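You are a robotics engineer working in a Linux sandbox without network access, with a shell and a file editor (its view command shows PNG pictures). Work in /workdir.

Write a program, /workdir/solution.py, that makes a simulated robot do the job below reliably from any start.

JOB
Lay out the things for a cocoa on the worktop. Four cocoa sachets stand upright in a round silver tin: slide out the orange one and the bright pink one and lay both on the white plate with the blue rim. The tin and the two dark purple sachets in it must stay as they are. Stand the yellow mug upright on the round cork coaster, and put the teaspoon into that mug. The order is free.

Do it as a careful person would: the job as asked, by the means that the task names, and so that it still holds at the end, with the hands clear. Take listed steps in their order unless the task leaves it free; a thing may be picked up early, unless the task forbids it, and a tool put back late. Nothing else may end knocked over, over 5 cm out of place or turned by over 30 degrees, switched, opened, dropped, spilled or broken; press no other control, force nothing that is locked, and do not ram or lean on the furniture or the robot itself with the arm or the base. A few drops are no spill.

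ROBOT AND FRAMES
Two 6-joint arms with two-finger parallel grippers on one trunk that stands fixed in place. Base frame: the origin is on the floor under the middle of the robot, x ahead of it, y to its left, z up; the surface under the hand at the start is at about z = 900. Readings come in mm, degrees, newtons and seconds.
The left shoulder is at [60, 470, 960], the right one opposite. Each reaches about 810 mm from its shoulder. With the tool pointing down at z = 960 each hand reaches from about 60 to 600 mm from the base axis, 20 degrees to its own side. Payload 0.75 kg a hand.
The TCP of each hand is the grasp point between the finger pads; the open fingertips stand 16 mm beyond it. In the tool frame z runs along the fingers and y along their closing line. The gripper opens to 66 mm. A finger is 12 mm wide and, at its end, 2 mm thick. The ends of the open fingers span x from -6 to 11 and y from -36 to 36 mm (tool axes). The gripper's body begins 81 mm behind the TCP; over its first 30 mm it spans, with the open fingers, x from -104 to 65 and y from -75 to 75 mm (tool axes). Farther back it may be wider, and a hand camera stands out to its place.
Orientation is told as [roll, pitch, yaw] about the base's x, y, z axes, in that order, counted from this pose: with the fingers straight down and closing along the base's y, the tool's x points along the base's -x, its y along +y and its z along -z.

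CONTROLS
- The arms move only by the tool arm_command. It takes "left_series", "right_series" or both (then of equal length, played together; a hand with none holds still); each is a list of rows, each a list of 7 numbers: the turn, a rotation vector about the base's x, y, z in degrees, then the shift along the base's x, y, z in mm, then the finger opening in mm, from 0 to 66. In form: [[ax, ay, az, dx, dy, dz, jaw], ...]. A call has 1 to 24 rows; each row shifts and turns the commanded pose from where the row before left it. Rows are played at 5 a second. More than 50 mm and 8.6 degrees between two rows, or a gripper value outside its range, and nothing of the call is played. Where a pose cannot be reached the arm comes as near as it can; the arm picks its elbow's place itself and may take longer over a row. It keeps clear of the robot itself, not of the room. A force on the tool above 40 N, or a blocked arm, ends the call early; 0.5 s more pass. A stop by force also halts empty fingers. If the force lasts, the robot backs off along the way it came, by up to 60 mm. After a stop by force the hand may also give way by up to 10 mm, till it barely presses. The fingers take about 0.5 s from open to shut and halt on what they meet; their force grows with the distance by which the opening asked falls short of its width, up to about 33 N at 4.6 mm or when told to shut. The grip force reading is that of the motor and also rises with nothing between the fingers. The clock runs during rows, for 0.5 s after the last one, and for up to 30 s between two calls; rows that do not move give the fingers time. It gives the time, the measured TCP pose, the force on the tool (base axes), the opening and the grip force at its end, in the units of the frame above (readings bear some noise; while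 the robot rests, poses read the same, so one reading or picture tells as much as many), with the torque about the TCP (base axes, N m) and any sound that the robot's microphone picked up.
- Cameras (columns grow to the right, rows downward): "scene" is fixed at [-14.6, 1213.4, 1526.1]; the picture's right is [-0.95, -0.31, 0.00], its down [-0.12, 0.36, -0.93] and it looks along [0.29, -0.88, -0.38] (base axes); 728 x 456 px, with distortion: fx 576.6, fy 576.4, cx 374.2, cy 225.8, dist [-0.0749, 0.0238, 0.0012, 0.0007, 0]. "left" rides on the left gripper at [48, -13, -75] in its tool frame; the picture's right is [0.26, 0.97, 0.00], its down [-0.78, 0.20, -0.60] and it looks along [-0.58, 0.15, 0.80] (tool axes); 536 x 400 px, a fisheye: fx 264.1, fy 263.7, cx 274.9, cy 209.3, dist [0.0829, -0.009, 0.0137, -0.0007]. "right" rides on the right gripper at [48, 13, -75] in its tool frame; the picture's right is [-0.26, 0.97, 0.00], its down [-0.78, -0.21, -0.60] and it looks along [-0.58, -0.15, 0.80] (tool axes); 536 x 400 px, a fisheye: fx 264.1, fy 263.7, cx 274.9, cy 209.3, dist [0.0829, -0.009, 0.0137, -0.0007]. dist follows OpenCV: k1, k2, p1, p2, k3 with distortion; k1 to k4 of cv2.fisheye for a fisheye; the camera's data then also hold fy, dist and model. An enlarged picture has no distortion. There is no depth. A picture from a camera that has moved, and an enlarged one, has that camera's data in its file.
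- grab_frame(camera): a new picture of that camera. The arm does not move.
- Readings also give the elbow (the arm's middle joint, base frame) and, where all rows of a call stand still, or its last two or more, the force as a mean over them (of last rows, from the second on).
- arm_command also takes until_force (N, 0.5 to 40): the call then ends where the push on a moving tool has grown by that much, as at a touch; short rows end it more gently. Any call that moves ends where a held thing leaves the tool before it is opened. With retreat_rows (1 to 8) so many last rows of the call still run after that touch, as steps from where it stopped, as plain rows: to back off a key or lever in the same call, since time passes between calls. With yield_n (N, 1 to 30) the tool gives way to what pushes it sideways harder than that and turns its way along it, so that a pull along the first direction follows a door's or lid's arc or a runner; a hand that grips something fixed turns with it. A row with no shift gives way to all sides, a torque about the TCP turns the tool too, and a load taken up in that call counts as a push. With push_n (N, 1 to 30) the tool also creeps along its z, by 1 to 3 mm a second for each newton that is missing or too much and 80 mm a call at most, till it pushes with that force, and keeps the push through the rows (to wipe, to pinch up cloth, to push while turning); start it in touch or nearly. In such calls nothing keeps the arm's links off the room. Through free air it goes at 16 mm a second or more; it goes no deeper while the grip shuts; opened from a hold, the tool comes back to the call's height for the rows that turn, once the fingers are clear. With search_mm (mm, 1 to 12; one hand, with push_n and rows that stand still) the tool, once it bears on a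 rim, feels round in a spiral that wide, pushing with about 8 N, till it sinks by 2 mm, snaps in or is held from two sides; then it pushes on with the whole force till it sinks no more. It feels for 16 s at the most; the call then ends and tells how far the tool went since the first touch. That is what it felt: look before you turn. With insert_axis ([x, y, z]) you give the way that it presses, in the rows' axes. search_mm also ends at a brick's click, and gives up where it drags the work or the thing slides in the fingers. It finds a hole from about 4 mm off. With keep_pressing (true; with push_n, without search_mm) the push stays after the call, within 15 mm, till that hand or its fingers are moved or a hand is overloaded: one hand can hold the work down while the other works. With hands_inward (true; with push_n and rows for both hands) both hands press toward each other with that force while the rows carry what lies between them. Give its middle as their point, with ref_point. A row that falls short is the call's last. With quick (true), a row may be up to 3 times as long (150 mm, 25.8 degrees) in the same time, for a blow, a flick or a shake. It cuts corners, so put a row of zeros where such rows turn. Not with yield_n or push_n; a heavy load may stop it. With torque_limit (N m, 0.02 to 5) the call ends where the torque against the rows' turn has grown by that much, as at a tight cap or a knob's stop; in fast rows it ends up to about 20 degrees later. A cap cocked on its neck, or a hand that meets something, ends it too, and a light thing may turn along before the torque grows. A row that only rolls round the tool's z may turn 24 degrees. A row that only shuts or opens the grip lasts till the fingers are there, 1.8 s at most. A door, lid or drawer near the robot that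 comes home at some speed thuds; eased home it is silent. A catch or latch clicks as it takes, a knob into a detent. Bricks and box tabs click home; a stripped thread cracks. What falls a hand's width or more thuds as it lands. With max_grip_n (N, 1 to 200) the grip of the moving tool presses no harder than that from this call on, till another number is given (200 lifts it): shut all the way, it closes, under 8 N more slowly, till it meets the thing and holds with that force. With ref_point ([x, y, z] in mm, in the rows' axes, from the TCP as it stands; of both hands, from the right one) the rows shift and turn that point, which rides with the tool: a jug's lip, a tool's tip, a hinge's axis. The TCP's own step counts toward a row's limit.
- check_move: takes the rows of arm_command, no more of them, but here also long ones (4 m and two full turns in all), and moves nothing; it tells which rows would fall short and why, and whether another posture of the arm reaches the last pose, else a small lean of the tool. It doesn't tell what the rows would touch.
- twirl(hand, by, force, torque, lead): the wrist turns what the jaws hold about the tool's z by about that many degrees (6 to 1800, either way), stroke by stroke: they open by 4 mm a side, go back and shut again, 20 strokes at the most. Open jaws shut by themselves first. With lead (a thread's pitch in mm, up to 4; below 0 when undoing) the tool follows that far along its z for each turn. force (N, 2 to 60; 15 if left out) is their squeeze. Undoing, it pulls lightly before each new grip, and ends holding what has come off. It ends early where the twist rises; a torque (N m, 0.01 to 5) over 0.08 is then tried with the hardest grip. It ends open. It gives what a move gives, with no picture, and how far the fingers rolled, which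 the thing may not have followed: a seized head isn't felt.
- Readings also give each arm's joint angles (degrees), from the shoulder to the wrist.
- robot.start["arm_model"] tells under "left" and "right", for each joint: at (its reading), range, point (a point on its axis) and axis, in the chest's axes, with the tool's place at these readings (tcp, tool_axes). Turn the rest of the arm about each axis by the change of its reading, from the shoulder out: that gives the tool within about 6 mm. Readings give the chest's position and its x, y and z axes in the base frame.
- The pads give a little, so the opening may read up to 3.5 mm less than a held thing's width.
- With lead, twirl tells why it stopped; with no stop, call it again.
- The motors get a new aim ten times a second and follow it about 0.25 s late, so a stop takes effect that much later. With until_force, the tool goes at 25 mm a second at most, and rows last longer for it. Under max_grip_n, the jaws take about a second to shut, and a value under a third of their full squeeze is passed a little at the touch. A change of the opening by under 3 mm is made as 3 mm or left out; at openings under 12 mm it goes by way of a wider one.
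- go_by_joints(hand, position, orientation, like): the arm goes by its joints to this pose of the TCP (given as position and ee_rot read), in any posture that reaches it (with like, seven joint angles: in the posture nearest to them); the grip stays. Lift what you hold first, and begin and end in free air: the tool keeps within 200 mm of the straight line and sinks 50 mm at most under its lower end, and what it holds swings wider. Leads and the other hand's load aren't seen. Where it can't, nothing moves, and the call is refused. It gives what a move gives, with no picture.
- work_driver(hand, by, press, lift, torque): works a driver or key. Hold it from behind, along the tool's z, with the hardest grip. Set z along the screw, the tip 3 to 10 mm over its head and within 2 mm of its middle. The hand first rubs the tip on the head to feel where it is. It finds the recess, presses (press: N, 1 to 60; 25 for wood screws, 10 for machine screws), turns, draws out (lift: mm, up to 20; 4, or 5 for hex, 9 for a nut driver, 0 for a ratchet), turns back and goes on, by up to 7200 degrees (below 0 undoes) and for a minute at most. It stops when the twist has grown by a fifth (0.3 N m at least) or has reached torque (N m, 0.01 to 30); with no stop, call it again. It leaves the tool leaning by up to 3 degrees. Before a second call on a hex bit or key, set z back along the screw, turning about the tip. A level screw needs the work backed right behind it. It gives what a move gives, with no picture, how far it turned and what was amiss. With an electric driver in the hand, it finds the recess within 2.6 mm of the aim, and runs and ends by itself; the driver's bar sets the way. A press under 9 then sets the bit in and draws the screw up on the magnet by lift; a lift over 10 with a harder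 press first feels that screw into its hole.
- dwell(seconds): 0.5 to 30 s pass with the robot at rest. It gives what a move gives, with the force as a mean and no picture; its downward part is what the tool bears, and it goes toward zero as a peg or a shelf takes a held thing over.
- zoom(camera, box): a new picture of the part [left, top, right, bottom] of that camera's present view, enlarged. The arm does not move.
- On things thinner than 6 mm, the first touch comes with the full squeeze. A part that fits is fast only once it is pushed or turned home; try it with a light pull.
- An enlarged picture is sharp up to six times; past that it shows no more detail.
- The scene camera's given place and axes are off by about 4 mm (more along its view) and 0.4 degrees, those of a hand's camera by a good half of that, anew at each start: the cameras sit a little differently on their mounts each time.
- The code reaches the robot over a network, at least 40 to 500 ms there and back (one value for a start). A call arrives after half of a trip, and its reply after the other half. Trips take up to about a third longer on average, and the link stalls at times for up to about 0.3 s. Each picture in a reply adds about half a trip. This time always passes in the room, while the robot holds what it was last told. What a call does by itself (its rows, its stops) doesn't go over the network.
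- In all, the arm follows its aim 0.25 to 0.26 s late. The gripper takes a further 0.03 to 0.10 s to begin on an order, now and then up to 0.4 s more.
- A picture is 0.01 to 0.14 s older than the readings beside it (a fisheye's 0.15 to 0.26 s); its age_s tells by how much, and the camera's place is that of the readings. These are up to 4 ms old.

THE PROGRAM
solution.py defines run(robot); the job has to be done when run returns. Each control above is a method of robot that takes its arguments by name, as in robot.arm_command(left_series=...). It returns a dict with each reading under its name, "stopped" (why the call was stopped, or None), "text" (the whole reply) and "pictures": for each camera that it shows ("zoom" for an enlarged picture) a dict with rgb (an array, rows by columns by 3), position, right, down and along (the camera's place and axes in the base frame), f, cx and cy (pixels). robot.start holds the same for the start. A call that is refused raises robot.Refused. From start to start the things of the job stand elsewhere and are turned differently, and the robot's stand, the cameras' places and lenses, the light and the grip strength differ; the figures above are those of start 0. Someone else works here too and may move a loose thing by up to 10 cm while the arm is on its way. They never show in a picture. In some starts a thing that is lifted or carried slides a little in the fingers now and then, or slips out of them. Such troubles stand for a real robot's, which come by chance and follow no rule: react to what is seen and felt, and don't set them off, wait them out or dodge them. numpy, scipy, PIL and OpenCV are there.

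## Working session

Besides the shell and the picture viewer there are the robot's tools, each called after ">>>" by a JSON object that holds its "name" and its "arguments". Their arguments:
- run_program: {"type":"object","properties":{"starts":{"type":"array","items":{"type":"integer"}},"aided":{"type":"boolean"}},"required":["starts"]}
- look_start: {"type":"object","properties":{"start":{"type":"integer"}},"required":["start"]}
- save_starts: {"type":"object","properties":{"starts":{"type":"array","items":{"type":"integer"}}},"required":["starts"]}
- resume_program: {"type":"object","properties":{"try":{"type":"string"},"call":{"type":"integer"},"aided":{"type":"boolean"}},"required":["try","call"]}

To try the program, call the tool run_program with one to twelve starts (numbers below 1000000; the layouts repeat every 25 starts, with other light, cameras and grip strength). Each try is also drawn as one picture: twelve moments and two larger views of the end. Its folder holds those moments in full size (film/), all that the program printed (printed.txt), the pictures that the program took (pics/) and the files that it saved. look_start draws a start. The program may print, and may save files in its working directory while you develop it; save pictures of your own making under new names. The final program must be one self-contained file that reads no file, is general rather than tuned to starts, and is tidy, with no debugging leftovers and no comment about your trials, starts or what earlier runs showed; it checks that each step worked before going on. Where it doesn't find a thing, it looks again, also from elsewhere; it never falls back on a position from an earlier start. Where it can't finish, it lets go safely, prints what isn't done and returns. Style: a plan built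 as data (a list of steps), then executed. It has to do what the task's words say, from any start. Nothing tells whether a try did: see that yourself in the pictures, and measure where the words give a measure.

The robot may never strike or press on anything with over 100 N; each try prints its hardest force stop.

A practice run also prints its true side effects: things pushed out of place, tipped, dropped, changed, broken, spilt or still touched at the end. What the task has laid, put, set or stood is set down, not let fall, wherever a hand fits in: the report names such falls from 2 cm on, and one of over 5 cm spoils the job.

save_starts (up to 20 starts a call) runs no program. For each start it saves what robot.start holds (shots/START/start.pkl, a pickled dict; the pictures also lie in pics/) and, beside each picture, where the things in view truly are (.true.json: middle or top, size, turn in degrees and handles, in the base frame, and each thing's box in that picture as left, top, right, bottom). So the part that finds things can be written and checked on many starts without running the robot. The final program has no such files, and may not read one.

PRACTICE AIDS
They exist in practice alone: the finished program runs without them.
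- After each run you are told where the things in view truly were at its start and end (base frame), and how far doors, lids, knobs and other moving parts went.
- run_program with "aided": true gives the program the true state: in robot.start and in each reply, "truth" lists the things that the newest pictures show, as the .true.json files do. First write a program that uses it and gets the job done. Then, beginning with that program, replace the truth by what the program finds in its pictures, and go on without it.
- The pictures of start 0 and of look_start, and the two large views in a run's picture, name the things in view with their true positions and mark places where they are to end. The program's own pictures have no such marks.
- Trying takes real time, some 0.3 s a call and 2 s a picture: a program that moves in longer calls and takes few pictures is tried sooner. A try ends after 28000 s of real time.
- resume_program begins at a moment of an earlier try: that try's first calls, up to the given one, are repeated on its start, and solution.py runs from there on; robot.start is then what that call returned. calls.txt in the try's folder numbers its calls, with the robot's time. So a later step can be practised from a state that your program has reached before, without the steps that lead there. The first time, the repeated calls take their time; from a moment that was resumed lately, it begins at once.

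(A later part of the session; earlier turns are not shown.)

View /workdir/runs/009_start5/film.png

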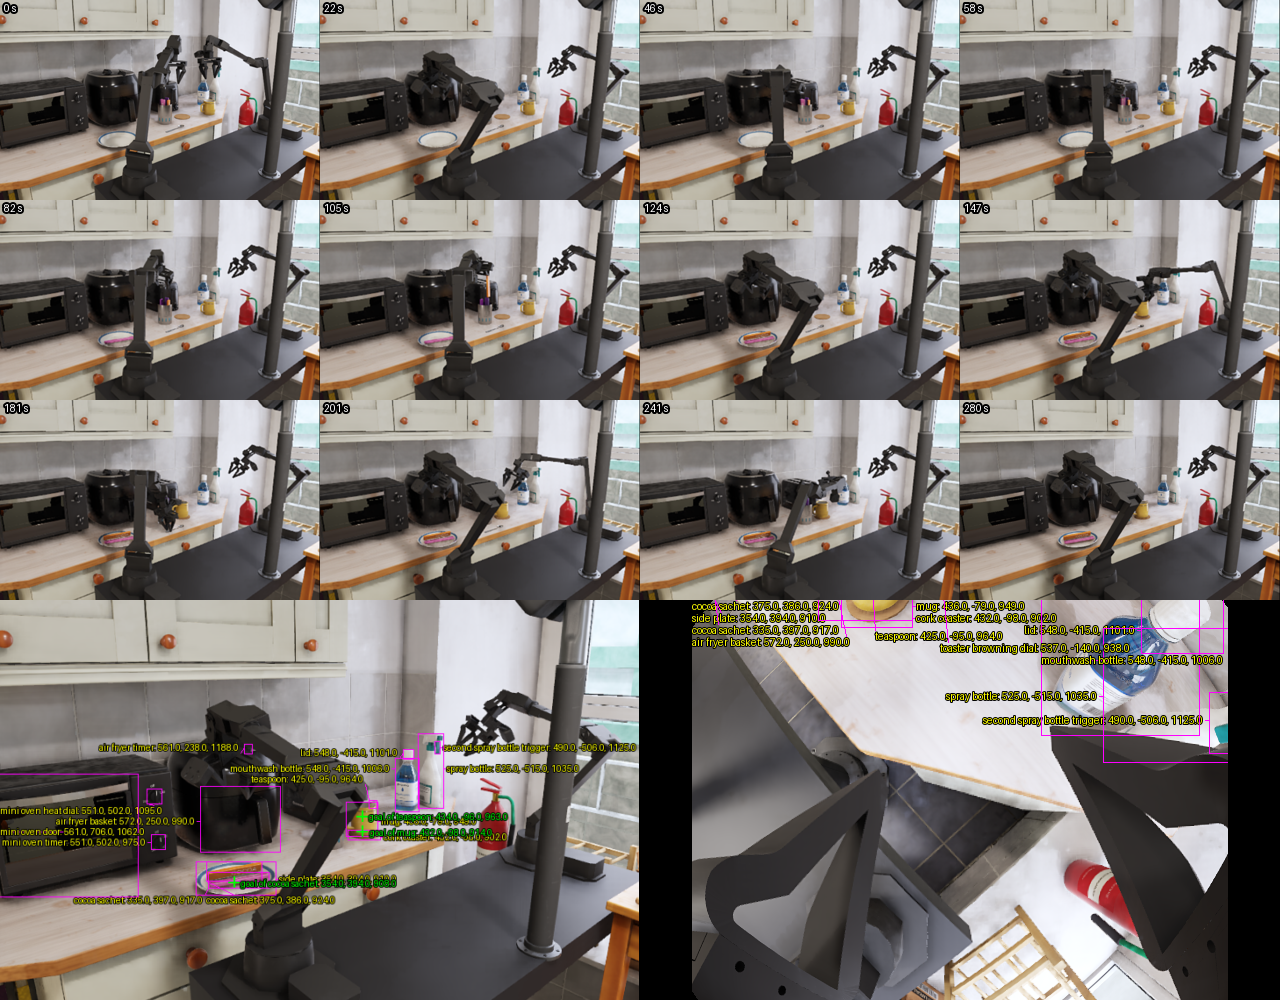

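```bash
cd /workdir && wc -l src/* && cat build.sh && cat src/a_core.py
```

```text
  333 src/a_core.py
  295 src/b_sight.py
  225 src/c_find.py
  193 src/d_room.py
  220 src/e_plan.py
  395 src/f_job.py
   53 src/z_run.py
 1714 total
#!/bin/bash
# build.sh final | dev | file.py
cd /workdir
case $1 in
 final) cat src/[a-z]_*.py > solution.py;;
 dev) cat src/[a-z]_*.py devtail.py devhooks.py > solution.py;;
 *) cat src/[a-y]_*.py $1 devtail.py > solution.py;;
esac
python3 -c "import ast;ast.parse(open('solution.py').read())" && wc -l solution.py
"""Lay out the things for a cocoa: two sachets on the plate, the mug on the coaster, the spoon in it.

The hand cameras find everything. Round things and the worktop's edge also serve as landmarks from
which the errors of the arms' readings are estimated. Poses are 4 x 4 matrices, in mm and degrees,
and most functions take whole arrays of them, so that many ways of doing a step can be compared.
"""
from collections import namedtuple
from functools import partial

import cv2
import numpy as np
from scipy import ndimage, optimize
from scipy.spatial.transform import Rotation

WORKTOP = 900.0
FREE_DEPTH = 268.0          # how far behind the worktop's front edge the hands may go
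DEPTH_BESIDE_FRYER = ((-620, -590, 200, 220), (226, FREE_DEPTH, FREE_DEPTH, 250))   # less at the bottles and the oven
OPEN = 66.0
FINGERTIP = (2.0, 0.0, 16.0)

TIN_RADIUS, TIN_TOP, TIN_FLOOR = 40.0, WORKTOP + 115, WORKTOP + 4
MUG_RADIUS, MUG_WALL, MUG_HANDLE = 39.0, 5.0, 77.0
MUG_TAPER = 5.0             # degrees by which its wall leans inward at the rim
COASTER_HEIGHT = 5.0
PLATE_RADIUS = 93.0
PLATE_PROFILE = ((0, 55, 90, 96, 99), (8, 8, 20, 20, 0))    # heights over the distance from the middle
SACHET_WIDTH, SACHET_THICKNESS = 24.0, 10.0
SACHET_LENGTH = {"orange": 135.0, "pink": 141.0, "purple": 138.0}
SPOON_LENGTH = 134.0


class Trouble(Exception):
    """A step cannot go on as planned."""


class Missing(Trouble):
    """A thing was looked for all over the worktop in vain."""


def safely(action, *arguments):
    """What the action gives, or None if it ran into trouble, which is then told."""
    try:
        return action(*arguments)
    except Exception as trouble:
        print(f"Trouble: {trouble}.")


# ---------------------------------------------------------------------------------------- geometry

def shift(x=0.0, y=0.0, z=0.0):
    offset = np.stack(np.broadcast_arrays(x, y, z), -1)
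    pose = np.zeros(offset.shape[:-1] + (4, 4)) + np.eye(4)
    pose[..., :3, 3] = offset
    return pose


def turn(axis, degrees):
    angle = np.radians(degrees)
    pose = np.zeros(np.shape(angle) + (4, 4)) + np.eye(4)
    i, j = (axis + 1) % 3, (axis + 2) % 3
    pose[..., i, i] = pose[..., j, j] = np.cos(angle)
    pose[..., j, i], pose[..., i, j] = np.sin(angle), -np.sin(angle)
    return pose


rx, ry, rz = (partial(turn, axis) for axis in range(3))
inverse = np.linalg.inv
length = partial(np.linalg.norm, axis=-1)


def nudge(step):
    """A pose from a shift and small turns, given as [x, y, z, about x, about y, about z]."""
    x, y, z, a, b, c = np.moveaxis(step, -1, 0)
    return shift(x, y, z) @ rz(c) @ ry(b) @ rx(a)


def pointing(heading, tilt, roll):
    """Fingers leaning by tilt from straight down toward heading; at roll 0 the camera is beneath."""
    return rz(heading) @ ry(180 - np.asarray(tilt)) @ rz(roll)


def origin(pose):
    return pose[..., :3, 3]


def place(pose, points):
    return np.asarray(points) @ np.swapaxes(pose[..., :3, :3], -1, -2) + pose[..., None, :3, 3]


def beneath(points, height=0.0):
    return points * [1, 1, 0] + [0, 0, WORKTOP + height]


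def unit(vector):
    return vector / (length(vector)[..., None] + 1e-9)


def angle_of(y, x):
    return np.degrees(np.arctan2(y, x))


def difference(start, end):
    """The turn and the shift, in base axes, that lead from one pose to another."""
    rotation = Rotation.from_matrix(end[:3, :3] @ start[:3, :3].T)
    return rotation.as_rotvec(degrees=True), origin(end) - origin(start)


def between(start, end, count):
    """Poses along the straight way from start to end, the last of them being end."""
    rotation, offset = difference(start, end)
    share = np.arange(1, count + 1)[:, None] / count
    poses = shift(*(origin(start) + share * offset).T)
    poses[:, :3, :3] = Rotation.from_rotvec(share * rotation, degrees=True).as_matrix() @ start[:3, :3]
    return poses


def combinations(*values):
    return [axis.ravel().astype(float) for axis in np.meshgrid(*values, indexing="ij")]


def lattice(xs, ys, zs):
    return np.stack(np.meshgrid(xs, ys, zs, indexing="ij"), -1).astype(float)


def circle(count):
    angle = np.arange(count) * 2 * np.pi / count
    return np.c_[np.cos(angle), np.sin(angle), np.zeros(count)]


def cylinder(radius, height):
    """Points round a cylinder that hangs from the origin."""
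    return np.concatenate([radius * circle(12) - [0, 0, down] for down in np.linspace(0, height, 3)])


def ramp(value, zero, one):
    return np.clip((value - zero) / (one - zero), 0, 1)


def cheapest(cost, what):
    if not np.isfinite(np.min(cost, initial=np.inf)):
        raise Trouble(f"no way to {what}")
    return np.argmin(cost)


def climb(score, spread, rounds=14, count=200):
    """The arguments near zero with the best score, by drawing samples about the best so far."""
    random = np.random.default_rng(0)
    spread = np.asarray(spread, float)
    mean, shape = np.zeros(len(spread)), np.eye(len(spread))
    for _ in range(rounds):
        samples = random.multivariate_normal(mean, shape, count)
        best = samples[np.argsort(-score(samples * spread))[:count // 8]]
        mean, shape = best.mean(0), 0.3 * shape + 0.7 * np.atleast_2d(np.cov(best.T))
    return mean * spread


# -------------------------------------------------------------------------------------------- arms

UPPER_ARM, FOREARM, HAND, ELBOW_CRANK = 305.85, 300.0, 199.75, 11.22
JOINTS_LOW = np.array([-120, -80, 20, -150, 14, -168.0])
JOINTS_HIGH = np.array([120, 62, 165, 150, 122, 168.0])
STRETCHED = 55.0            # with the elbow bent less than this, friction reads as a great force on the tool
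NOTHING = np.zeros((0, 3))
HAND_BODY = np.concatenate([part.reshape(-1, 3) for part in (
    lattice((-18, 18), np.linspace(-75, 75, 7), (-79, -110)),
    lattice((-108, -84, -60), (-22, 22), (-92, -132)),
    lattice((44, 66), (-23, 0, 23), (-69, -92)),
    lattice((-35, 35), (-30, 30), (-130, -165, -200)))])


def finger_points(jaw, depths=(0, 6, 12, 19, 27, 36, 48, 61, 78)):
    """Points on the edges of both fingers at these distances from their tips: (finger, point, 3)."""
    side, depth, across, outer = combinations((-1, 1), depths, (-1, 1), (0, 1))
    widening = np.minimum(depth, 61)
    x = FINGERTIP[0] + across * (5.5 + 0.37 * widening)
    y = side * (jaw / 2 + 0.09 * widening + outer * (2.5 + 0.31 * widening))
    return np.c_[x, y, FINGERTIP[2] - depth].reshape(2, -1, 3)


class Arm:
    """One arm: its kinematics, the errors of its readings, and motion that allows for its friction."""

    ERROR_SPREAD = np.r_[1.5, 1.5, 1.5, 3, 3, 3, 4, 4, 4, 0.3, 0.3, 0.3, 0.25, 0.25, 0.25]

    def __init__(self, robot, name):
        self.robot, self.name = robot, name
        self.mirror = m = -1 if name == "left" else 1
        self.shoulder = shift(60, -470 * m, 960)
        self.mount = shift(47.6, 12.7 * m, -75)
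        self.mount[:3, :3] = np.transpose(
            [[-0.2559 * m, 0.9667, 0], [-0.7758, -0.2054 * m, -0.5966], [-0.5767, -0.1527 * m, 0.8026]])
        self.error = np.zeros(15)       # joint offsets, the shoulder's place and lean, the camera's aim
        self.lag = np.c_[[0, 0.5, 0.3, 0, 0, 0], [0.08, 0.7, 0.35, 0.1, 0.2, 0.2]]     # sag, friction
        self.lag_doubt = np.zeros((6, 2, 2)) + np.eye(2) * (0.4 * self.lag[:, 1, None, None]) ** 2
        self.way = np.zeros(6)
        self.load = NOTHING             # points of the thing in the hand, in the tool frame
        self.slipped = False            # whether that thing has been felt to leave the fingers
        self.home = self.solve(shift(310, -410 * m, 1150) @ pointing(40 * m, 35, 150 * m))
        self.read(robot.start)
        self.aim, self.aim_known, self.jaw = self.joints, False, OPEN

    def read(self, reply):
        self.opening = reply[f"{self.name}_opening"]
        self.joints = np.delete(np.array(reply[f"{self.name}_joint angles"], float), 2)
        pose = nudge(np.r_[reply[f"{self.name}_position"], reply[f"{self.name}_ee_rot"]]) @ ry(180)
        finer = self.solve(pose)
        if np.abs(finer - self.joints).max() < 0.6:
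            self.joints = finer

    def links(self, joints):
        """Poses of the elbow, the wrist and the tool as the readings tell them."""
        q, m = np.moveaxis(joints, -1, 0), self.mirror
        elbow = self.shoulder @ rz(m * q[0]) @ ry(q[1] + ELBOW_CRANK) @ shift(z=UPPER_ARM)
        wrist = elbow @ ry(q[2] - ELBOW_CRANK) @ shift(z=FOREARM)
        return elbow, wrist, wrist @ rz(m * q[3]) @ ry(q[4]) @ rz(m * q[5]) @ shift(z=HAND)

    def solve(self, pose):
        """Joint angles that read as this pose; not a number where it is out of reach."""
        local, m = inverse(self.shoulder) @ pose, self.mirror
        x, y, z = np.moveaxis(origin(local) - HAND * local[..., :3, 2], -1, 0)
        cosine = (x * x + y * y + z * z - UPPER_ARM ** 2 - FOREARM ** 2) / (2 * UPPER_ARM * FOREARM)
        bend = np.arccos(np.where(np.abs(cosine) < 1, cosine, np.nan))
        heading = angle_of(y, x)
        lean = angle_of(np.hypot(x, y), z) - angle_of(FOREARM * np.sin(bend), UPPER_ARM + FOREARM * cosine)
        w = ry(-lean - np.degrees(bend)) @ rz(-heading) @ local
        return np.stack([
            m * heading, lean - ELBOW_CRANK, np.degrees(bend) + ELBOW_CRANK,
            m * angle_of(w[..., 1, 2], w[..., 0, 2]),
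            angle_of(np.hypot(w[..., 0, 2], w[..., 1, 2]), w[..., 2, 2]),
            m * angle_of(w[..., 2, 1], -w[..., 2, 0])], -1)

    def stand(self):
        return self.shoulder @ nudge(self.error[6:12]) @ inverse(self.shoulder)

    def tool_at(self, joints):
        """Where the tool truly is at these readings."""
        return self.stand() @ self.links(joints + self.error[:6])[2]

    def camera_at(self, joints):
        return self.tool_at(joints) @ self.mount @ nudge(np.r_[0, 0, 0, self.error[12:]])

    def joints_for(self, pose):
        """The readings at which the tool truly has this pose."""
        return self.solve(inverse(self.stand()) @ pose) - self.error[:6]

    @property
    def pose(self):
        return self.tool_at(self.joints)

    def spare(self, joints):
        """Degrees left to the nearest joint limit."""
        return np.nan_to_num(np.minimum(joints - JOINTS_LOW, JOINTS_HIGH - joints), nan=-99).min(-1)

    def renew_aim(self):
        """Command the present pose outright, so that the rows that follow start from a known one."""
        pose = self.links(self.joints + [0, -0.7, -0.5, 0, 0, 0])[2]
        angles = Rotation.from_matrix((pose @ ry(180))[:3, :3]).as_euler("xyz", degrees=True)
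        try:
            self.read(self.robot.go_by_joints(
                hand=self.name, position=origin(pose).tolist(), orientation=angles.tolist(),
                like=np.insert(self.joints, 2, 0).tolist()))
        except self.robot.Refused:
            return
        self.aim, self.aim_known, self.way = self.solve(pose), True, np.zeros(6)

    def rows_to(self, aim, jaw):
        start, end = self.links(self.aim)[2], self.links(aim)[2]
        rotation, offset = difference(start, end)
        count = max(1, int(np.ceil(max(length(rotation) / 8.4, length(offset) / 48))))
        self.aim = aim
        return [[*(rotation / count).tolist(), *(offset / count).tolist(), float(jaw)]] * count

    def follow(self, path, jaw=None, rest=1, learn=True, **options):
        """Lead the readings through these joint angles. Tells whether the arm was stopped."""
        self.jaw = self.jaw if jaw is None else jaw
        rows, start, last = [], self.joints, self.joints
        for joints in path:
            moves = np.abs(joints - last) > 0.06
            self.way, last = np.where(moves, np.sign(joints - last), self.way), np.where(moves, joints, last)
            aim = joints - self.lag[:, 0] + self.lag[:, 1] * self.way
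            rows += self.rows_to(np.where(moves, aim, self.aim), self.jaw)
        rows += [[0.0] * 6 + [float(self.jaw)]] * rest
        for first in range(0, len(rows), 24):
            reply = self.robot.arm_command(**{f"{self.name}_series": rows[first:first + 24]}, **options)
            self.read(reply)
            self.slipped |= "left the tool" in str(reply["stopped"])
            if reply["stopped"] or "out of reach" in reply["text"]:
                self.aim, self.aim_known, self.way = self.joints - self.lag[:, 0], False, np.zeros(6)
                return True
        if learn and len(path):
            self.learn_lag(np.abs(self.joints - start))
        return False

    def learn_lag(self, travelled):
        """A Kalman filter per joint on: reading - aim = sag - friction * way."""
        self.lag_doubt[:, 0, 0] += 0.03 ** 2 + min(0.01 * travelled.max(), 0.25) ** 2
        basis = np.c_[np.ones(6), -self.way]
        gain = np.einsum("jab,jb->ja", self.lag_doubt, basis)
        spread = (gain * basis).sum(1) + 0.05 ** 2 + (self.way == 0) * self.lag[:, 1] ** 2
        surprise = self.joints - self.aim - (basis * self.lag).sum(1)
        self.lag += gain * (surprise / spread)[:, None]
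        self.lag[:, 1] = np.clip(self.lag[:, 1], 0.02, 2)
        self.lag_doubt -= gain[:, :, None] * gain[:, None] / spread[:, None, None]

    def swing(self, *goals, **options):
        """Move all joints evenly from one of these postures to the next."""
        path = [self.joints]
        for goal in goals:
            poses = self.links(np.linspace(path[-1], goal, 13))[2]
            size = max(max(length(rotation) / 7.5, length(offset) / 38)
                       for rotation, offset in map(difference, poses, poses[1:]))
            path.extend(np.linspace(path[-1], goal, int(np.ceil(12 * size - 1e-6)) + 1)[1:])
        return self.follow(path[1:], **options)

    def glide(self, *goals, step=20.0, **options):
        """Move the tool on straight lines through these poses, by at most step mm a row."""
        poses = [self.pose]
        for goal in goals:
            rotation, offset = difference(poses[-1], goal)
            poses.extend(between(poses[-1], goal, int(max(length(rotation) / 6, length(offset) / step)) + 1))
        path = self.joints_for(np.array(poses[1:]))
        if self.spare(path).min() < -6:
            raise Trouble(f"the {self.name} arm does not reach")
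        return self.follow(path, **options)

    def settle(self, goal, tolerance=1.2, **options):
        """Correct what friction and load have left of the way to the goal."""
        for _ in range(3):
            if length(origin(goal) - origin(self.pose)) < tolerance or self.glide(goal, **options):
                return

    def grip(self, jaw, **options):
        self.follow([], jaw=jaw, rest=3, **options)
```

```bash
cd /workdir && cat src/d_room.py src/e_plan.py
```

```text
# ---------------------------------------------------------------------------------------- the room

def cylinder_gap(points, middle, radius, top):
    beside, above = length(points[..., :2] - middle[:2]) - radius, points[..., 2] - top
    return np.hypot(np.maximum(beside, 0), np.maximum(above, 0)) + np.minimum(np.maximum(beside, above), 0)


def box_gap(points, pose, low, high):
    local = (points - origin(pose)) @ pose[:3, :3]
    outside = np.maximum(np.asarray(low) - local, local - np.asarray(high))
    return length(np.maximum(outside, 0)) + np.minimum(outside.max(-1), 0)


class Room:
    """What is known of the things on the worktop, and how much room they leave to the hands."""

    def __init__(self, arms):
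        self.arms, self.atlas = arms, Atlas(arms)
        self.sights, self.untouched = [], 0
        self.marks = {}         # the newest landmark of each round thing
        self.handle = None      # heading of the mug's handle
        self.sachets = {}       # poses of their top ends, z along them and x across their width
        self.spoon = None       # pose of the handle's end, x toward the bowl
        self.fryer = None       # the place under the air fryer's grip

    def at(self, kind):
        if kind not in self.marks:
            raise Trouble(f"the {kind} was not found")
        return self.marks[kind].place.copy()

    def remove(self, name):
        """Note that a thing has been lifted."""
        self.marks.pop(name, None)
        self.sachets.pop(name, None)
        if name == "spoon":
            self.spoon = None

    def expect(self, name, pose):
        """Note where a thing left the hand, till a picture tells better."""
        if name == "mug":
            self.marks[name], self.handle = Landmark(name, origin(pose)), angle_of(pose[1, 0], pose[0, 0])
        elif name == "spoon":
            self.spoon = pose
        else:
            self.sachets[name] = pose

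    def take_in(self, sight):
        """Learn what a picture tells of the round things and of the arm that took it."""
        rings = {}
        for kind, ring in RINGS.items():
            if found := find_ring(sight, ring):
                rings[kind] = found
            if found and kind == "mug":     # in the shade its colour is much like the cork's
                sight.cue("cork")[sight.silhouette(shift(*found[0]), cylinder(MUG_RADIUS, 70)) > 0] = 0
        coaster = rings["coaster"][0] if "coaster" in rings else self.at("coaster") if "coaster" in self.marks else None
        if "mug" in rings and coaster is not None and length((rings["mug"][0] - coaster)[:2]) < 55:
            rings["mug"][0][2] += COASTER_HEIGHT
        sight.seen = self.atlas.take_in(sight, find_front_edge(sight), rings)
        self.marks.update(sight.seen)
        self.sights.append(sight)
        for each in self.sights:
            each.camera = each.arm.camera_at(each.joints)
        if "mug" in sight.seen:
            self.handle = find_handle(self.at("mug"), self.showing("mug"))

    def showing(self, kind):
        """The last pictures of a round thing in its present place."""
        return [sight for sight in self.sights[self.untouched:] if sight.seen.get(kind, 0) is self.marks.get(kind)][-3:]

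    def touched(self):
        """Note that the pictures so far may no longer show things as they are."""
        self.untouched = len(self.sights)

    @property
    def front(self):
        return self.atlas.front.place[0]

    @property
    def back(self):
        return self.front + FREE_DEPTH

    def in_view(self, sight, points):
        """Whether the camera looks down on these points, with neither the tin nor the mug before them."""
        line = origin(sight.camera) - points
        free = unit(line)[..., 2] > 0.55
        for kind, radius, above in (("tin", TIN_RADIUS + 4, 32), ("mug", MUG_RADIUS + 4, 2)):
            if kind in self.marks:
                offset, run = (self.at(kind) - points)[..., :2], line[..., :2]
                share = np.clip((offset * run).sum(-1) / (length(run) ** 2 + 1e-9),
                                0, (self.at(kind)[2] + above - points[..., 2]) / line[..., 2])
                free &= length(offset - share[..., None] * run) > radius
        return free

    def ground(self, points):
        """Height of the worktop, or of the plate, under these points."""
        if "plate" not in self.marks:
            return np.full(points.shape[:-1], WORKTOP)
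        return WORKTOP + np.interp(length(points[..., :2] - self.at("plate")[:2]), *PLATE_PROFILE)

    def gap(self, points, ignore=()):
        """Distance from these points to the nearest thing that stands on the worktop."""
        depth, gaps = FREE_DEPTH, []
        if self.fryer is not None:
            depth = np.interp(points[..., 1] - self.fryer[1], *DEPTH_BESIDE_FRYER)
            gaps.append(box_gap(points, shift(*self.fryer), (-22, -22, 0), (150, 22, 148)))
        gaps.append(self.front + depth + 100 * ("back" in ignore) - points[..., 0])
        if "tin" in self.marks:
            gaps.append(cylinder_gap(points, self.at("tin"), TIN_RADIUS, TIN_TOP + 32 * ("tops" not in ignore)))
        half = np.array([SACHET_WIDTH, SACHET_THICKNESS]) / 2
        gaps += [box_gap(points, pose, np.r_[-half, -sachet_length(name)], np.r_[half, 0])
                 for name, pose in self.sachets.items()
                 if name not in ignore and ("tops" in ignore or not is_standing(pose))]
        if "mug" in self.marks and "mug" not in ignore:
            gaps.append(cylinder_gap(points, self.at("mug"), MUG_RADIUS, self.at("mug")[2] + 1))
        if "mug" in self.marks and self.handle is not None and "handle" not in ignore:
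            gaps.append(box_gap(points, shift(*self.at("mug")) @ rz(self.handle), (30, -8, -70), (MUG_HANDLE, 8, -10)))
        if self.spoon is not None and "spoon" not in ignore:
            gaps.append(box_gap(points, self.spoon, (0, -10, -3), (SPOON_LENGTH, 10, 6)))
        return np.min(gaps, 0)

    def robot_gap(self, arm, points):
        """Distance from these points to the trunk, the shoulders and the other arm, which waits at home."""
        other = next(each for each in self.arms if each is not arm)
        elbow, wrist, tool = map(origin, other.links(other.home))
        balls = [(middle, 110) for middle in np.linspace(tool, wrist, 5)[1:4]]
        balls += [(middle, 50) for middle in np.linspace(wrist, elbow, 5)]
        return np.min([length(points - middle) - radius for middle, radius in balls]
                      + [cylinder_gap(points, np.zeros(3), 90, np.inf)]
                      + [cylinder_gap(points, origin(each.shoulder), 70, 1020) for each in self.arms], 0)

    def clearance(self, arm, joints, jaw, ignore=(), fine=False, load=NOTHING):
        """The room left round the arm in these postures. If fine, the fingers may come close to things."""
        tool = arm.tool_at(joints)
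        fingers = finger_points(jaw).reshape(-1, 3)
        shape = np.concatenate([fingers, HAND_BODY, load])
        is_finger = np.arange(len(shape)) < len(fingers)
        points = place(tool, shape)
        floor = np.where(fine & is_finger & (shape[:, 2] > -5), np.inf, points[..., 2] - self.ground(points))
        room = np.minimum(self.gap(points, ignore), floor) * np.where(fine & is_finger, 4, 1)
        elbow, wrist = map(origin, arm.links(joints)[:2])
        forearm = np.moveaxis(np.linspace(wrist, elbow, 4), 0, -2)
        return np.min([room.min(-1), self.robot_gap(arm, points[..., ::3, :]).min(-1),
                       np.minimum(self.gap(forearm), forearm[..., 2] - WORKTOP).min(-1) - 45], 0)

    def rate(self, arm, poses, jaw, ignore=(), fine=True, least=8.0, load=NOTHING):
        """The cost of each row of poses (way, stage, 4, 4): infinite if out of reach or cramped."""
        joints = arm.joints_for(poses)
        spare, stretch = arm.spare(joints).min(-1), np.maximum(STRETCHED - joints[..., 2].min(-1), 0)
        spare[np.ptp(joints, axis=-2).max(-1) > 200] = 0    # the wrist would have to pass through its stop
        cost = np.where(spare > 0, (np.maximum(14 - spare, 0) / 8) ** 2 + (stretch / 10) ** 2, np.inf)
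        reachable = np.flatnonzero(spare > 0)
        for part in np.split(reachable, range(400, len(reachable), 400)) if len(reachable) else ():
            room = self.clearance(arm, joints[part], jaw, ignore, fine, load).min(-1)
            cost[part] += np.where(room > least, (np.maximum(least + 22 - room, 0) / 11) ** 2, np.inf)
        return cost

    def hazard(self, arm, joints):
        """How badly a held thing would fall from these postures: far, over the edge or among other things."""
        if not len(arm.load):
            return np.zeros(joints.shape[:-1])
        middle = place(arm.tool_at(joints), arm.load).mean(-2)
        free = np.minimum(self.gap(beneath(middle, 70)), middle[..., 0] - self.front)
        return 3 * ramp(free, 50, -10) + (middle[..., 2] - WORKTOP) / 150

    def route(self, arm, goal):
        """Postures that lead the arm to the goal, clear of everything, by as short a way as can be."""
        def detours(joints):
            pose = arm.tool_at(joints)
            homeward = unit((origin(arm.shoulder) - origin(pose)) * [1, 1, 0])
            back, up = combinations((0, -50, 60, 130), (0, 50, 110, 190))
            postures = arm.joints_for(shift(*(back[:, None] * homeward + up[:, None] * [0, 0, 1]).T) @ pose)[1:]
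            return np.concatenate([[joints], postures[(arm.spare(postures) > -5) & (postures[:, 2] > 45)]])

        def room_in(joints):
            return self.clearance(arm, joints, arm.opening if len(arm.load) else OPEN, load=arm.load)

        def way(start, end):
            return length((end - start) * [1, 1, 1, 0.5, 0.5, 0.3])

        def leg(start, end, count):
            """The cost of a leg. Near a cramped end of the route less room will do than elsewhere."""
            joints = np.linspace(*np.broadcast_arrays(start, end), count)
            room = room_in(joints)
            wanted = np.min([room_in(each) + 1.5 * way(each, joints) for each in (arm.joints, goal)], 0).clip(max=35)
            lack = np.where(room < np.minimum(wanted - 12, 10), np.inf, np.maximum(wanted - room, 0)).max(0)
            return way(start, end) * (1 + self.hazard(arm, joints).mean(0)) + (12 if len(arm.load) else 6) * lack

        first, last = detours(arm.joints), detours(goal)
        cost = leg(arm.joints, first, 8)[:, None] + leg(first[:, None], last, 24) + leg(last, goal, 8)
        i, j = np.unravel_index(cheapest(cost, f"move the {arm.name} arm"), cost.shape)
        return first[i], last[j], goal


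# ---------------------------------------------------------------------------------------- planning

# A thing to be carried: points on it, the poses in which it rests on the worktop, and the grip it bears.
Thing = namedtuple("Thing", "key name points rests force")
MUG = Thing("mug", "mug", np.r_[cylinder(MUG_RADIUS, 80), lattice([MUG_HANDLE], (-7, 7), (-25, -55)).reshape(-1, 3)],
            shift(z=[RINGS["mug"].height]), 200)
SPOON = Thing("spoon", "spoon", lattice(np.linspace(0, SPOON_LENGTH, 7), (-8, 8), [4]).reshape(-1, 3),
              shift([-SPOON_LENGTH / 2]), 200)
MUG_LIFT = 20.0
SPOON_JAW = 26.0


def sachet_thing(name):
    rests = shift(z=[5, 12, 5, 12]) @ ry(90) @ rz([90, 0, 270, 180]) @ shift(z=sachet_length(name) / 2)
    return Thing(name, f"{name} sachet", sachet_points(name), rests, 12)


# A way to take hold of a thing: the tool's pose in the thing's frame and in the room, the opening
# before and the width to be felt after closing, and what the hand may come close to.
Grasp = namedtuple("Grasp", "arm thing local pose jaw width ignore")


def tip_at(inset):
    """From a point between the pads, this far from the fingers' ends, to the tool."""
    return shift(-FINGERTIP[0], 0, inset - FINGERTIP[2])


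def raised(pose, height):
    return shift(z=height) @ pose


def ready(pose, share=1.0):
    """Where the hand stops to look before it goes in, and where it draws back to."""
    return raised(pose, 30 * share) @ shift(z=-50 * share)


def approach_cost(room, arm, poses, jaw, ignore=()):
    stages = np.stack([ready(poses, share) for share in (0.6, 0.3, 0.12, 0)], 1)
    cost = room.rate(arm, stages, jaw, ignore)
    usable = np.isfinite(cost)
    cost[usable] += room.rate(arm, ready(poses[usable])[:, None], OPEN, fine=False, least=5) / 4
    return cost


def effort(arm, poses):
    return np.nan_to_num(length(arm.joints_for(poses) - arm.joints)) / 150


def drawn_out(sachet, share=1.0):
    """The shift that slides a sachet out of the tin along its own length."""
    return shift(*sachet[:3, 2] * share * (TIN_TOP - TIN_FLOOR + 38) / sachet[2, 2])


def grasp_standing(room, arm, name):
    """Pinch the top of a sachet in the tin, slanting, so that the hand can later lay it flat."""
    sachet = room.sachets[name]
    quarter, skew, tilt, roll, inset, depth = combinations(
        range(4), (-20, 0, 20), range(35, 66, 5), (0, 180), (3, 5, 8), (9, 12))
    local = shift(z=-depth) @ pointing(90 * quarter + skew, tilt, roll) @ tip_at(inset)
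    poses, ignore = sachet @ local, ("tops", name)
    width = np.where(quarter % 2, SACHET_WIDTH, SACHET_THICKNESS)
    jaw = width + 10 + np.abs(skew) / 4
    cost = (((tilt - 53) / 9) ** 2 + (roll == 0) * 2 + np.abs(skew) / 4 + (8 - inset) / 3 + (12 - depth) / 4
            + 6 * (width < SACHET_WIDTH) + effort(arm, ready(poses))
            + room.rate(arm, (drawn_out(sachet) @ poses)[:, None], OPEN, fine=False))
    for opening in np.unique(jaw):
        part = (jaw == opening) & np.isfinite(cost)
        cost[part] += approach_cost(room, arm, poses[part], opening, ignore)
    best = cheapest(cost, f"take the {name} sachet from the tin")
    return Grasp(arm, sachet_thing(name), local[best], poses[best], jaw[best], width[best], ignore)


def grasp_lying(room, name):
    """Pinch a lying sachet from above, near its middle."""
    sachet, size = room.sachets[name], sachet_length(name)
    flat = abs(sachet[2, 1]) > abs(sachet[2, 0])
    along, tilt, roll = combinations((0, -20, 20, -45, 45), range(-45, 46, 15), (0, 180))
    spots = origin(sachet @ shift(z=along - size / 2))
    poses = shift(*spots.T) @ pointing(angle_of(sachet[1, 2], sachet[0, 2]), tilt, roll) @ tip_at(0)
    lowest = place(poses, finger_points(0).reshape(-1, 3))[..., 2].min(1)
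    poses = raised(poses, np.maximum(spots[:, 2] - (4 if flat else 9), room.ground(spots) - 2) - lowest)
    width = SACHET_WIDTH if flat else SACHET_THICKNESS
    cost = np.array([approach_cost(room, arm, poses, width + 14, (name,)) + (along / 20) ** 2 + (tilt / 30) ** 2
                     + effort(arm, poses) + 20 * (arm.name == "right") for arm in room.arms])
    hand, best = np.unravel_index(cheapest(cost, f"pick the {name} sachet up"), cost.shape)
    return Grasp(room.arms[hand], sachet_thing(name), inverse(sachet) @ poses[best], poses[best], width + 14, width,
                 (name,))


def sachet_laying(room, grasp, name):
    """The tool's pose that lays a held sachet beside the plate's middle, clear of the other one."""
    plate, size = room.at("plate"), sachet_length(name)
    other = next((pose for pose in room.sachets.values() if not is_standing(pose)), None)
    parallel = 0 if other is None else angle_of(other[1, 2], other[0, 2])
    heading, aside, edge, pitch = combinations(
        parallel + np.arange(0, 360, 15), (-42, -32, -21, 21, 32, 42),
        (0, 180, *range(45, 136, 15), *range(-135, -44, 15)), (0, 5, 10))
    sachets = (shift(plate[0], plate[1]) @ rz(heading) @ shift(y=aside) @ ry(90 - pitch) @ rz(90 + edge)
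               @ shift(z=size / 2))
    points = place(sachets, grasp.thing.points)
    ground = room.ground(points)
    across = room.gap(np.dstack([points[..., :2], ground + 6])).min(1) < 7
    poses = raised(sachets, (ground - points[..., 2]).max(1) + 12 * across) @ grasp.local
    cost = ((np.abs(aside) - 21) / 5 + (pitch / 4) ** 2 + 8 * np.sin(np.radians(edge)) ** 8 + 30 * across
            + effort(grasp.arm, poses))
    usable = poses[:, 2, 2] < -0.3
    cost[~usable] = np.inf
    cost[usable] += approach_cost(room, grasp.arm, poses[usable], grasp.jaw)
    return poses[cheapest(cost, f"lay the {name} sachet on the plate")]


def mug_ways(room, mug):
    """Low ways of the mug to the coaster, turning it and bowing aside by various amounts, and their costs."""
    twist, bow = combinations(range(-120, 121, 20), (-45, 0, 45))
    start, share = origin(mug), np.linspace(0, 1, 7)
    end = np.r_[room.at("coaster")[:2], WORKTOP + COASTER_HEIGHT + RINGS["mug"].height]
    middles = start + share[:, None] * (end - start)
    aside = np.outer(bow, np.sin(np.pi * share))[..., None] * unit(np.cross([0, 0, 1], end - start))
    ways = shift(*np.moveaxis(middles + aside, -1, 0)) @ rz(angle_of(mug[1, 0], mug[0, 0]) + np.outer(twist, share))
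    ways[..., 2, 3] = end[2] - COASTER_HEIGHT + MUG_LIFT
    gaps = room.gap(place(ways, MUG.points), ("mug", "handle", "spoon", "back"))[:, 1:].min((1, 2))
    cost = np.where(gaps > -4, (np.maximum(28 - gaps, 0) / 7) ** 2 + (twist / 70) ** 2 + np.abs(bow) / 30, np.inf)
    return np.concatenate([ways, raised(ways[:, -1:], COASTER_HEIGHT - MUG_LIFT)], 1), cost


def carrying_cost(room, arm, poses, jaw):
    stages = np.concatenate([poses[:, ::2], poses[:, -1:], ready(poses[:, -1:])], 1)
    return room.rate(arm, stages, jaw, ("mug", "handle", "spoon"))


def grasp_mug(room):
    """A grasp on the mug's wall, one finger inside, with which it can be carried to the coaster."""
    if room.handle is None:
        raise Trouble("the mug's handle was not seen")
    mug = shift(*room.at("mug")) @ rz(room.handle)
    ways, way_cost = mug_ways(room, mug)
    around, tilt, roll = combinations(range(60, 301, 15), range(-40, 41, 10), (0, 180))
    local = rz(around) @ shift(MUG_RADIUS - MUG_WALL, 0, -13) @ ry(-MUG_TAPER) @ pointing(90, tilt, roll) @ tip_at(10)
    poses, jaw, ignore, options = mug @ local, 30, ("mug",), []
    for arm in room.arms:
        cost = (tilt / 22) ** 2 + np.abs(np.sin(np.radians(around))) + effort(arm, poses)
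        cost += approach_cost(room, arm, poses, jaw, ignore)
        for k in np.argsort(cost)[:60]:
            if cost[k] < min((option[0] for option in options), default=np.inf):
                total = cost[k] + (way_cost + carrying_cost(room, arm, ways @ local[k], jaw)).min()
                options.append((total, Grasp(arm, MUG, local[k], poses[k], jaw, MUG_WALL, ignore)))
    return options[cheapest([option[0] for option in options], "carry the mug")][1]


def spoon_insertions(room, arm, local):
    """Poses of the tool that hang a held spoon into the mug, bowl first, and their costs."""
    heading, lean, drop = combinations(range(0, 360, 15), (-16, -8, 0, 8, 16), (3, 10))
    poses = (shift(*room.at("mug")) @ rz(heading) @ shift(z=-30) @ ry(90 + lean)
             @ shift(-SPOON_LENGTH + 53 - drop, 0, -3) @ local)
    stages = np.stack([poses, raised(poses, 50), raised(poses, 108), ready(poses)], 1)
    return poses, room.rate(arm, stages, SPOON_JAW, ("spoon",)) + (lean / 10) ** 2 + (drop - 3) / 3


def spoon_pinches(from_end, tilt, roll):
    """Poses of the tool in the spoon's frame with the fingers' lowest corners on the worktop."""
    local = pointing(0, tilt, roll)
    tips = place(local, finger_points(0, (0,)).reshape(-1, 3))
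    weight = np.exp(-(tips[..., 2] - tips[..., 2].min(1, keepdims=True)))
    return shift(from_end - (tips[..., 0] * weight).sum(1) / weight.sum(1), 0, -tips[..., 2].min(1)) @ local


def free_places(room, thing, near, ignore=()):
    """The best poses for a thing to rest in on the bare worktop near this point, and their costs."""
    x, y, heading = combinations(np.arange(room.front + 28, room.back - 50, 22), range(-320, 440, 25),
                                 range(0, 360, 15 if thing is SPOON else 45))
    places = ((shift(x, y, WORKTOP) @ rz(heading))[:, None] @ thing.rests).reshape(-1, 4, 4)
    points = place(places, thing.points)
    gaps = [room.gap(points, ignore), points[..., 0] - room.front]
    gaps += [length((points - room.at(kind))[..., :2]) - RINGS[kind].radius - 10
             for kind in ("plate", "coaster") if kind in room.marks]
    free = np.min(gaps, (0, 2))
    cost = (3 * ramp(free, 35, 5) ** 2 + length((points.mean(1) - near)[:, :2]) / 40)[free > 5]
    places = places[free > 5]
    if thing is SPOON:
        pinch = spoon_pinches([26], [24], [0])[0]
        cost += np.min([approach_cost(room, arm, places @ pinch, SPOON_JAW, ignore)
                        + spoon_insertions(room, arm, pinch)[1].min() for arm in room.arms], 0).clip(0, 40)
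    best = np.argsort(cost)[:400]
    return places[best], cost[best]


def setting_down_cost(room, grasp, places):
    poses = places @ grasp.local
    way = length(grasp.arm.joints_for(poses) - grasp.arm.joints_for(grasp.pose))
    return approach_cost(room, grasp.arm, poses, grasp.jaw, grasp.ignore) + np.nan_to_num(way) / 60


def grasp_spoon(room):
    """A pinch on the spoon's handle from which it can be hung into the mug, or else be laid more handily."""
    from_end, tilt, roll = combinations((10, 18, 26, 36, 55, 75), range(-40, 56, 8), (0, 180))
    local, ignore = spoon_pinches(from_end, tilt, roll), ("spoon",)
    poses = room.spoon @ local
    pick_cost = np.array([approach_cost(room, arm, poses, SPOON_JAW, ignore) + effort(arm, poses) for arm in room.arms])

    def best(cost, further_cost):
        least, chosen = np.inf, None
        for hand, k in np.transpose(np.unravel_index(np.argsort(cost, None)[:50], cost.shape)):
            if cost[hand, k] < least:
                grasp = Grasp(room.arms[hand], SPOON, local[k], poses[k], SPOON_JAW, spoon_width(from_end[k]), ignore)
                total = cost[hand, k] + np.min(further_cost(grasp), initial=np.inf)
                least, chosen = (total, grasp) if total < least else (least, chosen)
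        return chosen

    liking = ((from_end - 24) / 12) ** 2 + ((tilt - 24) / 16) ** 2 + 2 * (roll > 0)
    grasp = best(pick_cost + np.where((from_end < 40) & (tilt >= 0), liking, np.inf),
                 lambda grasp: spoon_insertions(room, grasp.arm, grasp.local)[1])
    if grasp is None:
        places, cost = free_places(room, SPOON, origin(room.spoon @ shift(SPOON_LENGTH / 2)), ignore)
        grasp = best(pick_cost + ((from_end - 55) / 25) ** 2 + (tilt / 25) ** 2,
                     lambda grasp: cost + setting_down_cost(room, grasp, places))
    if grasp is None:
        raise Trouble("no way to pick the spoon up")
    return grasp
```

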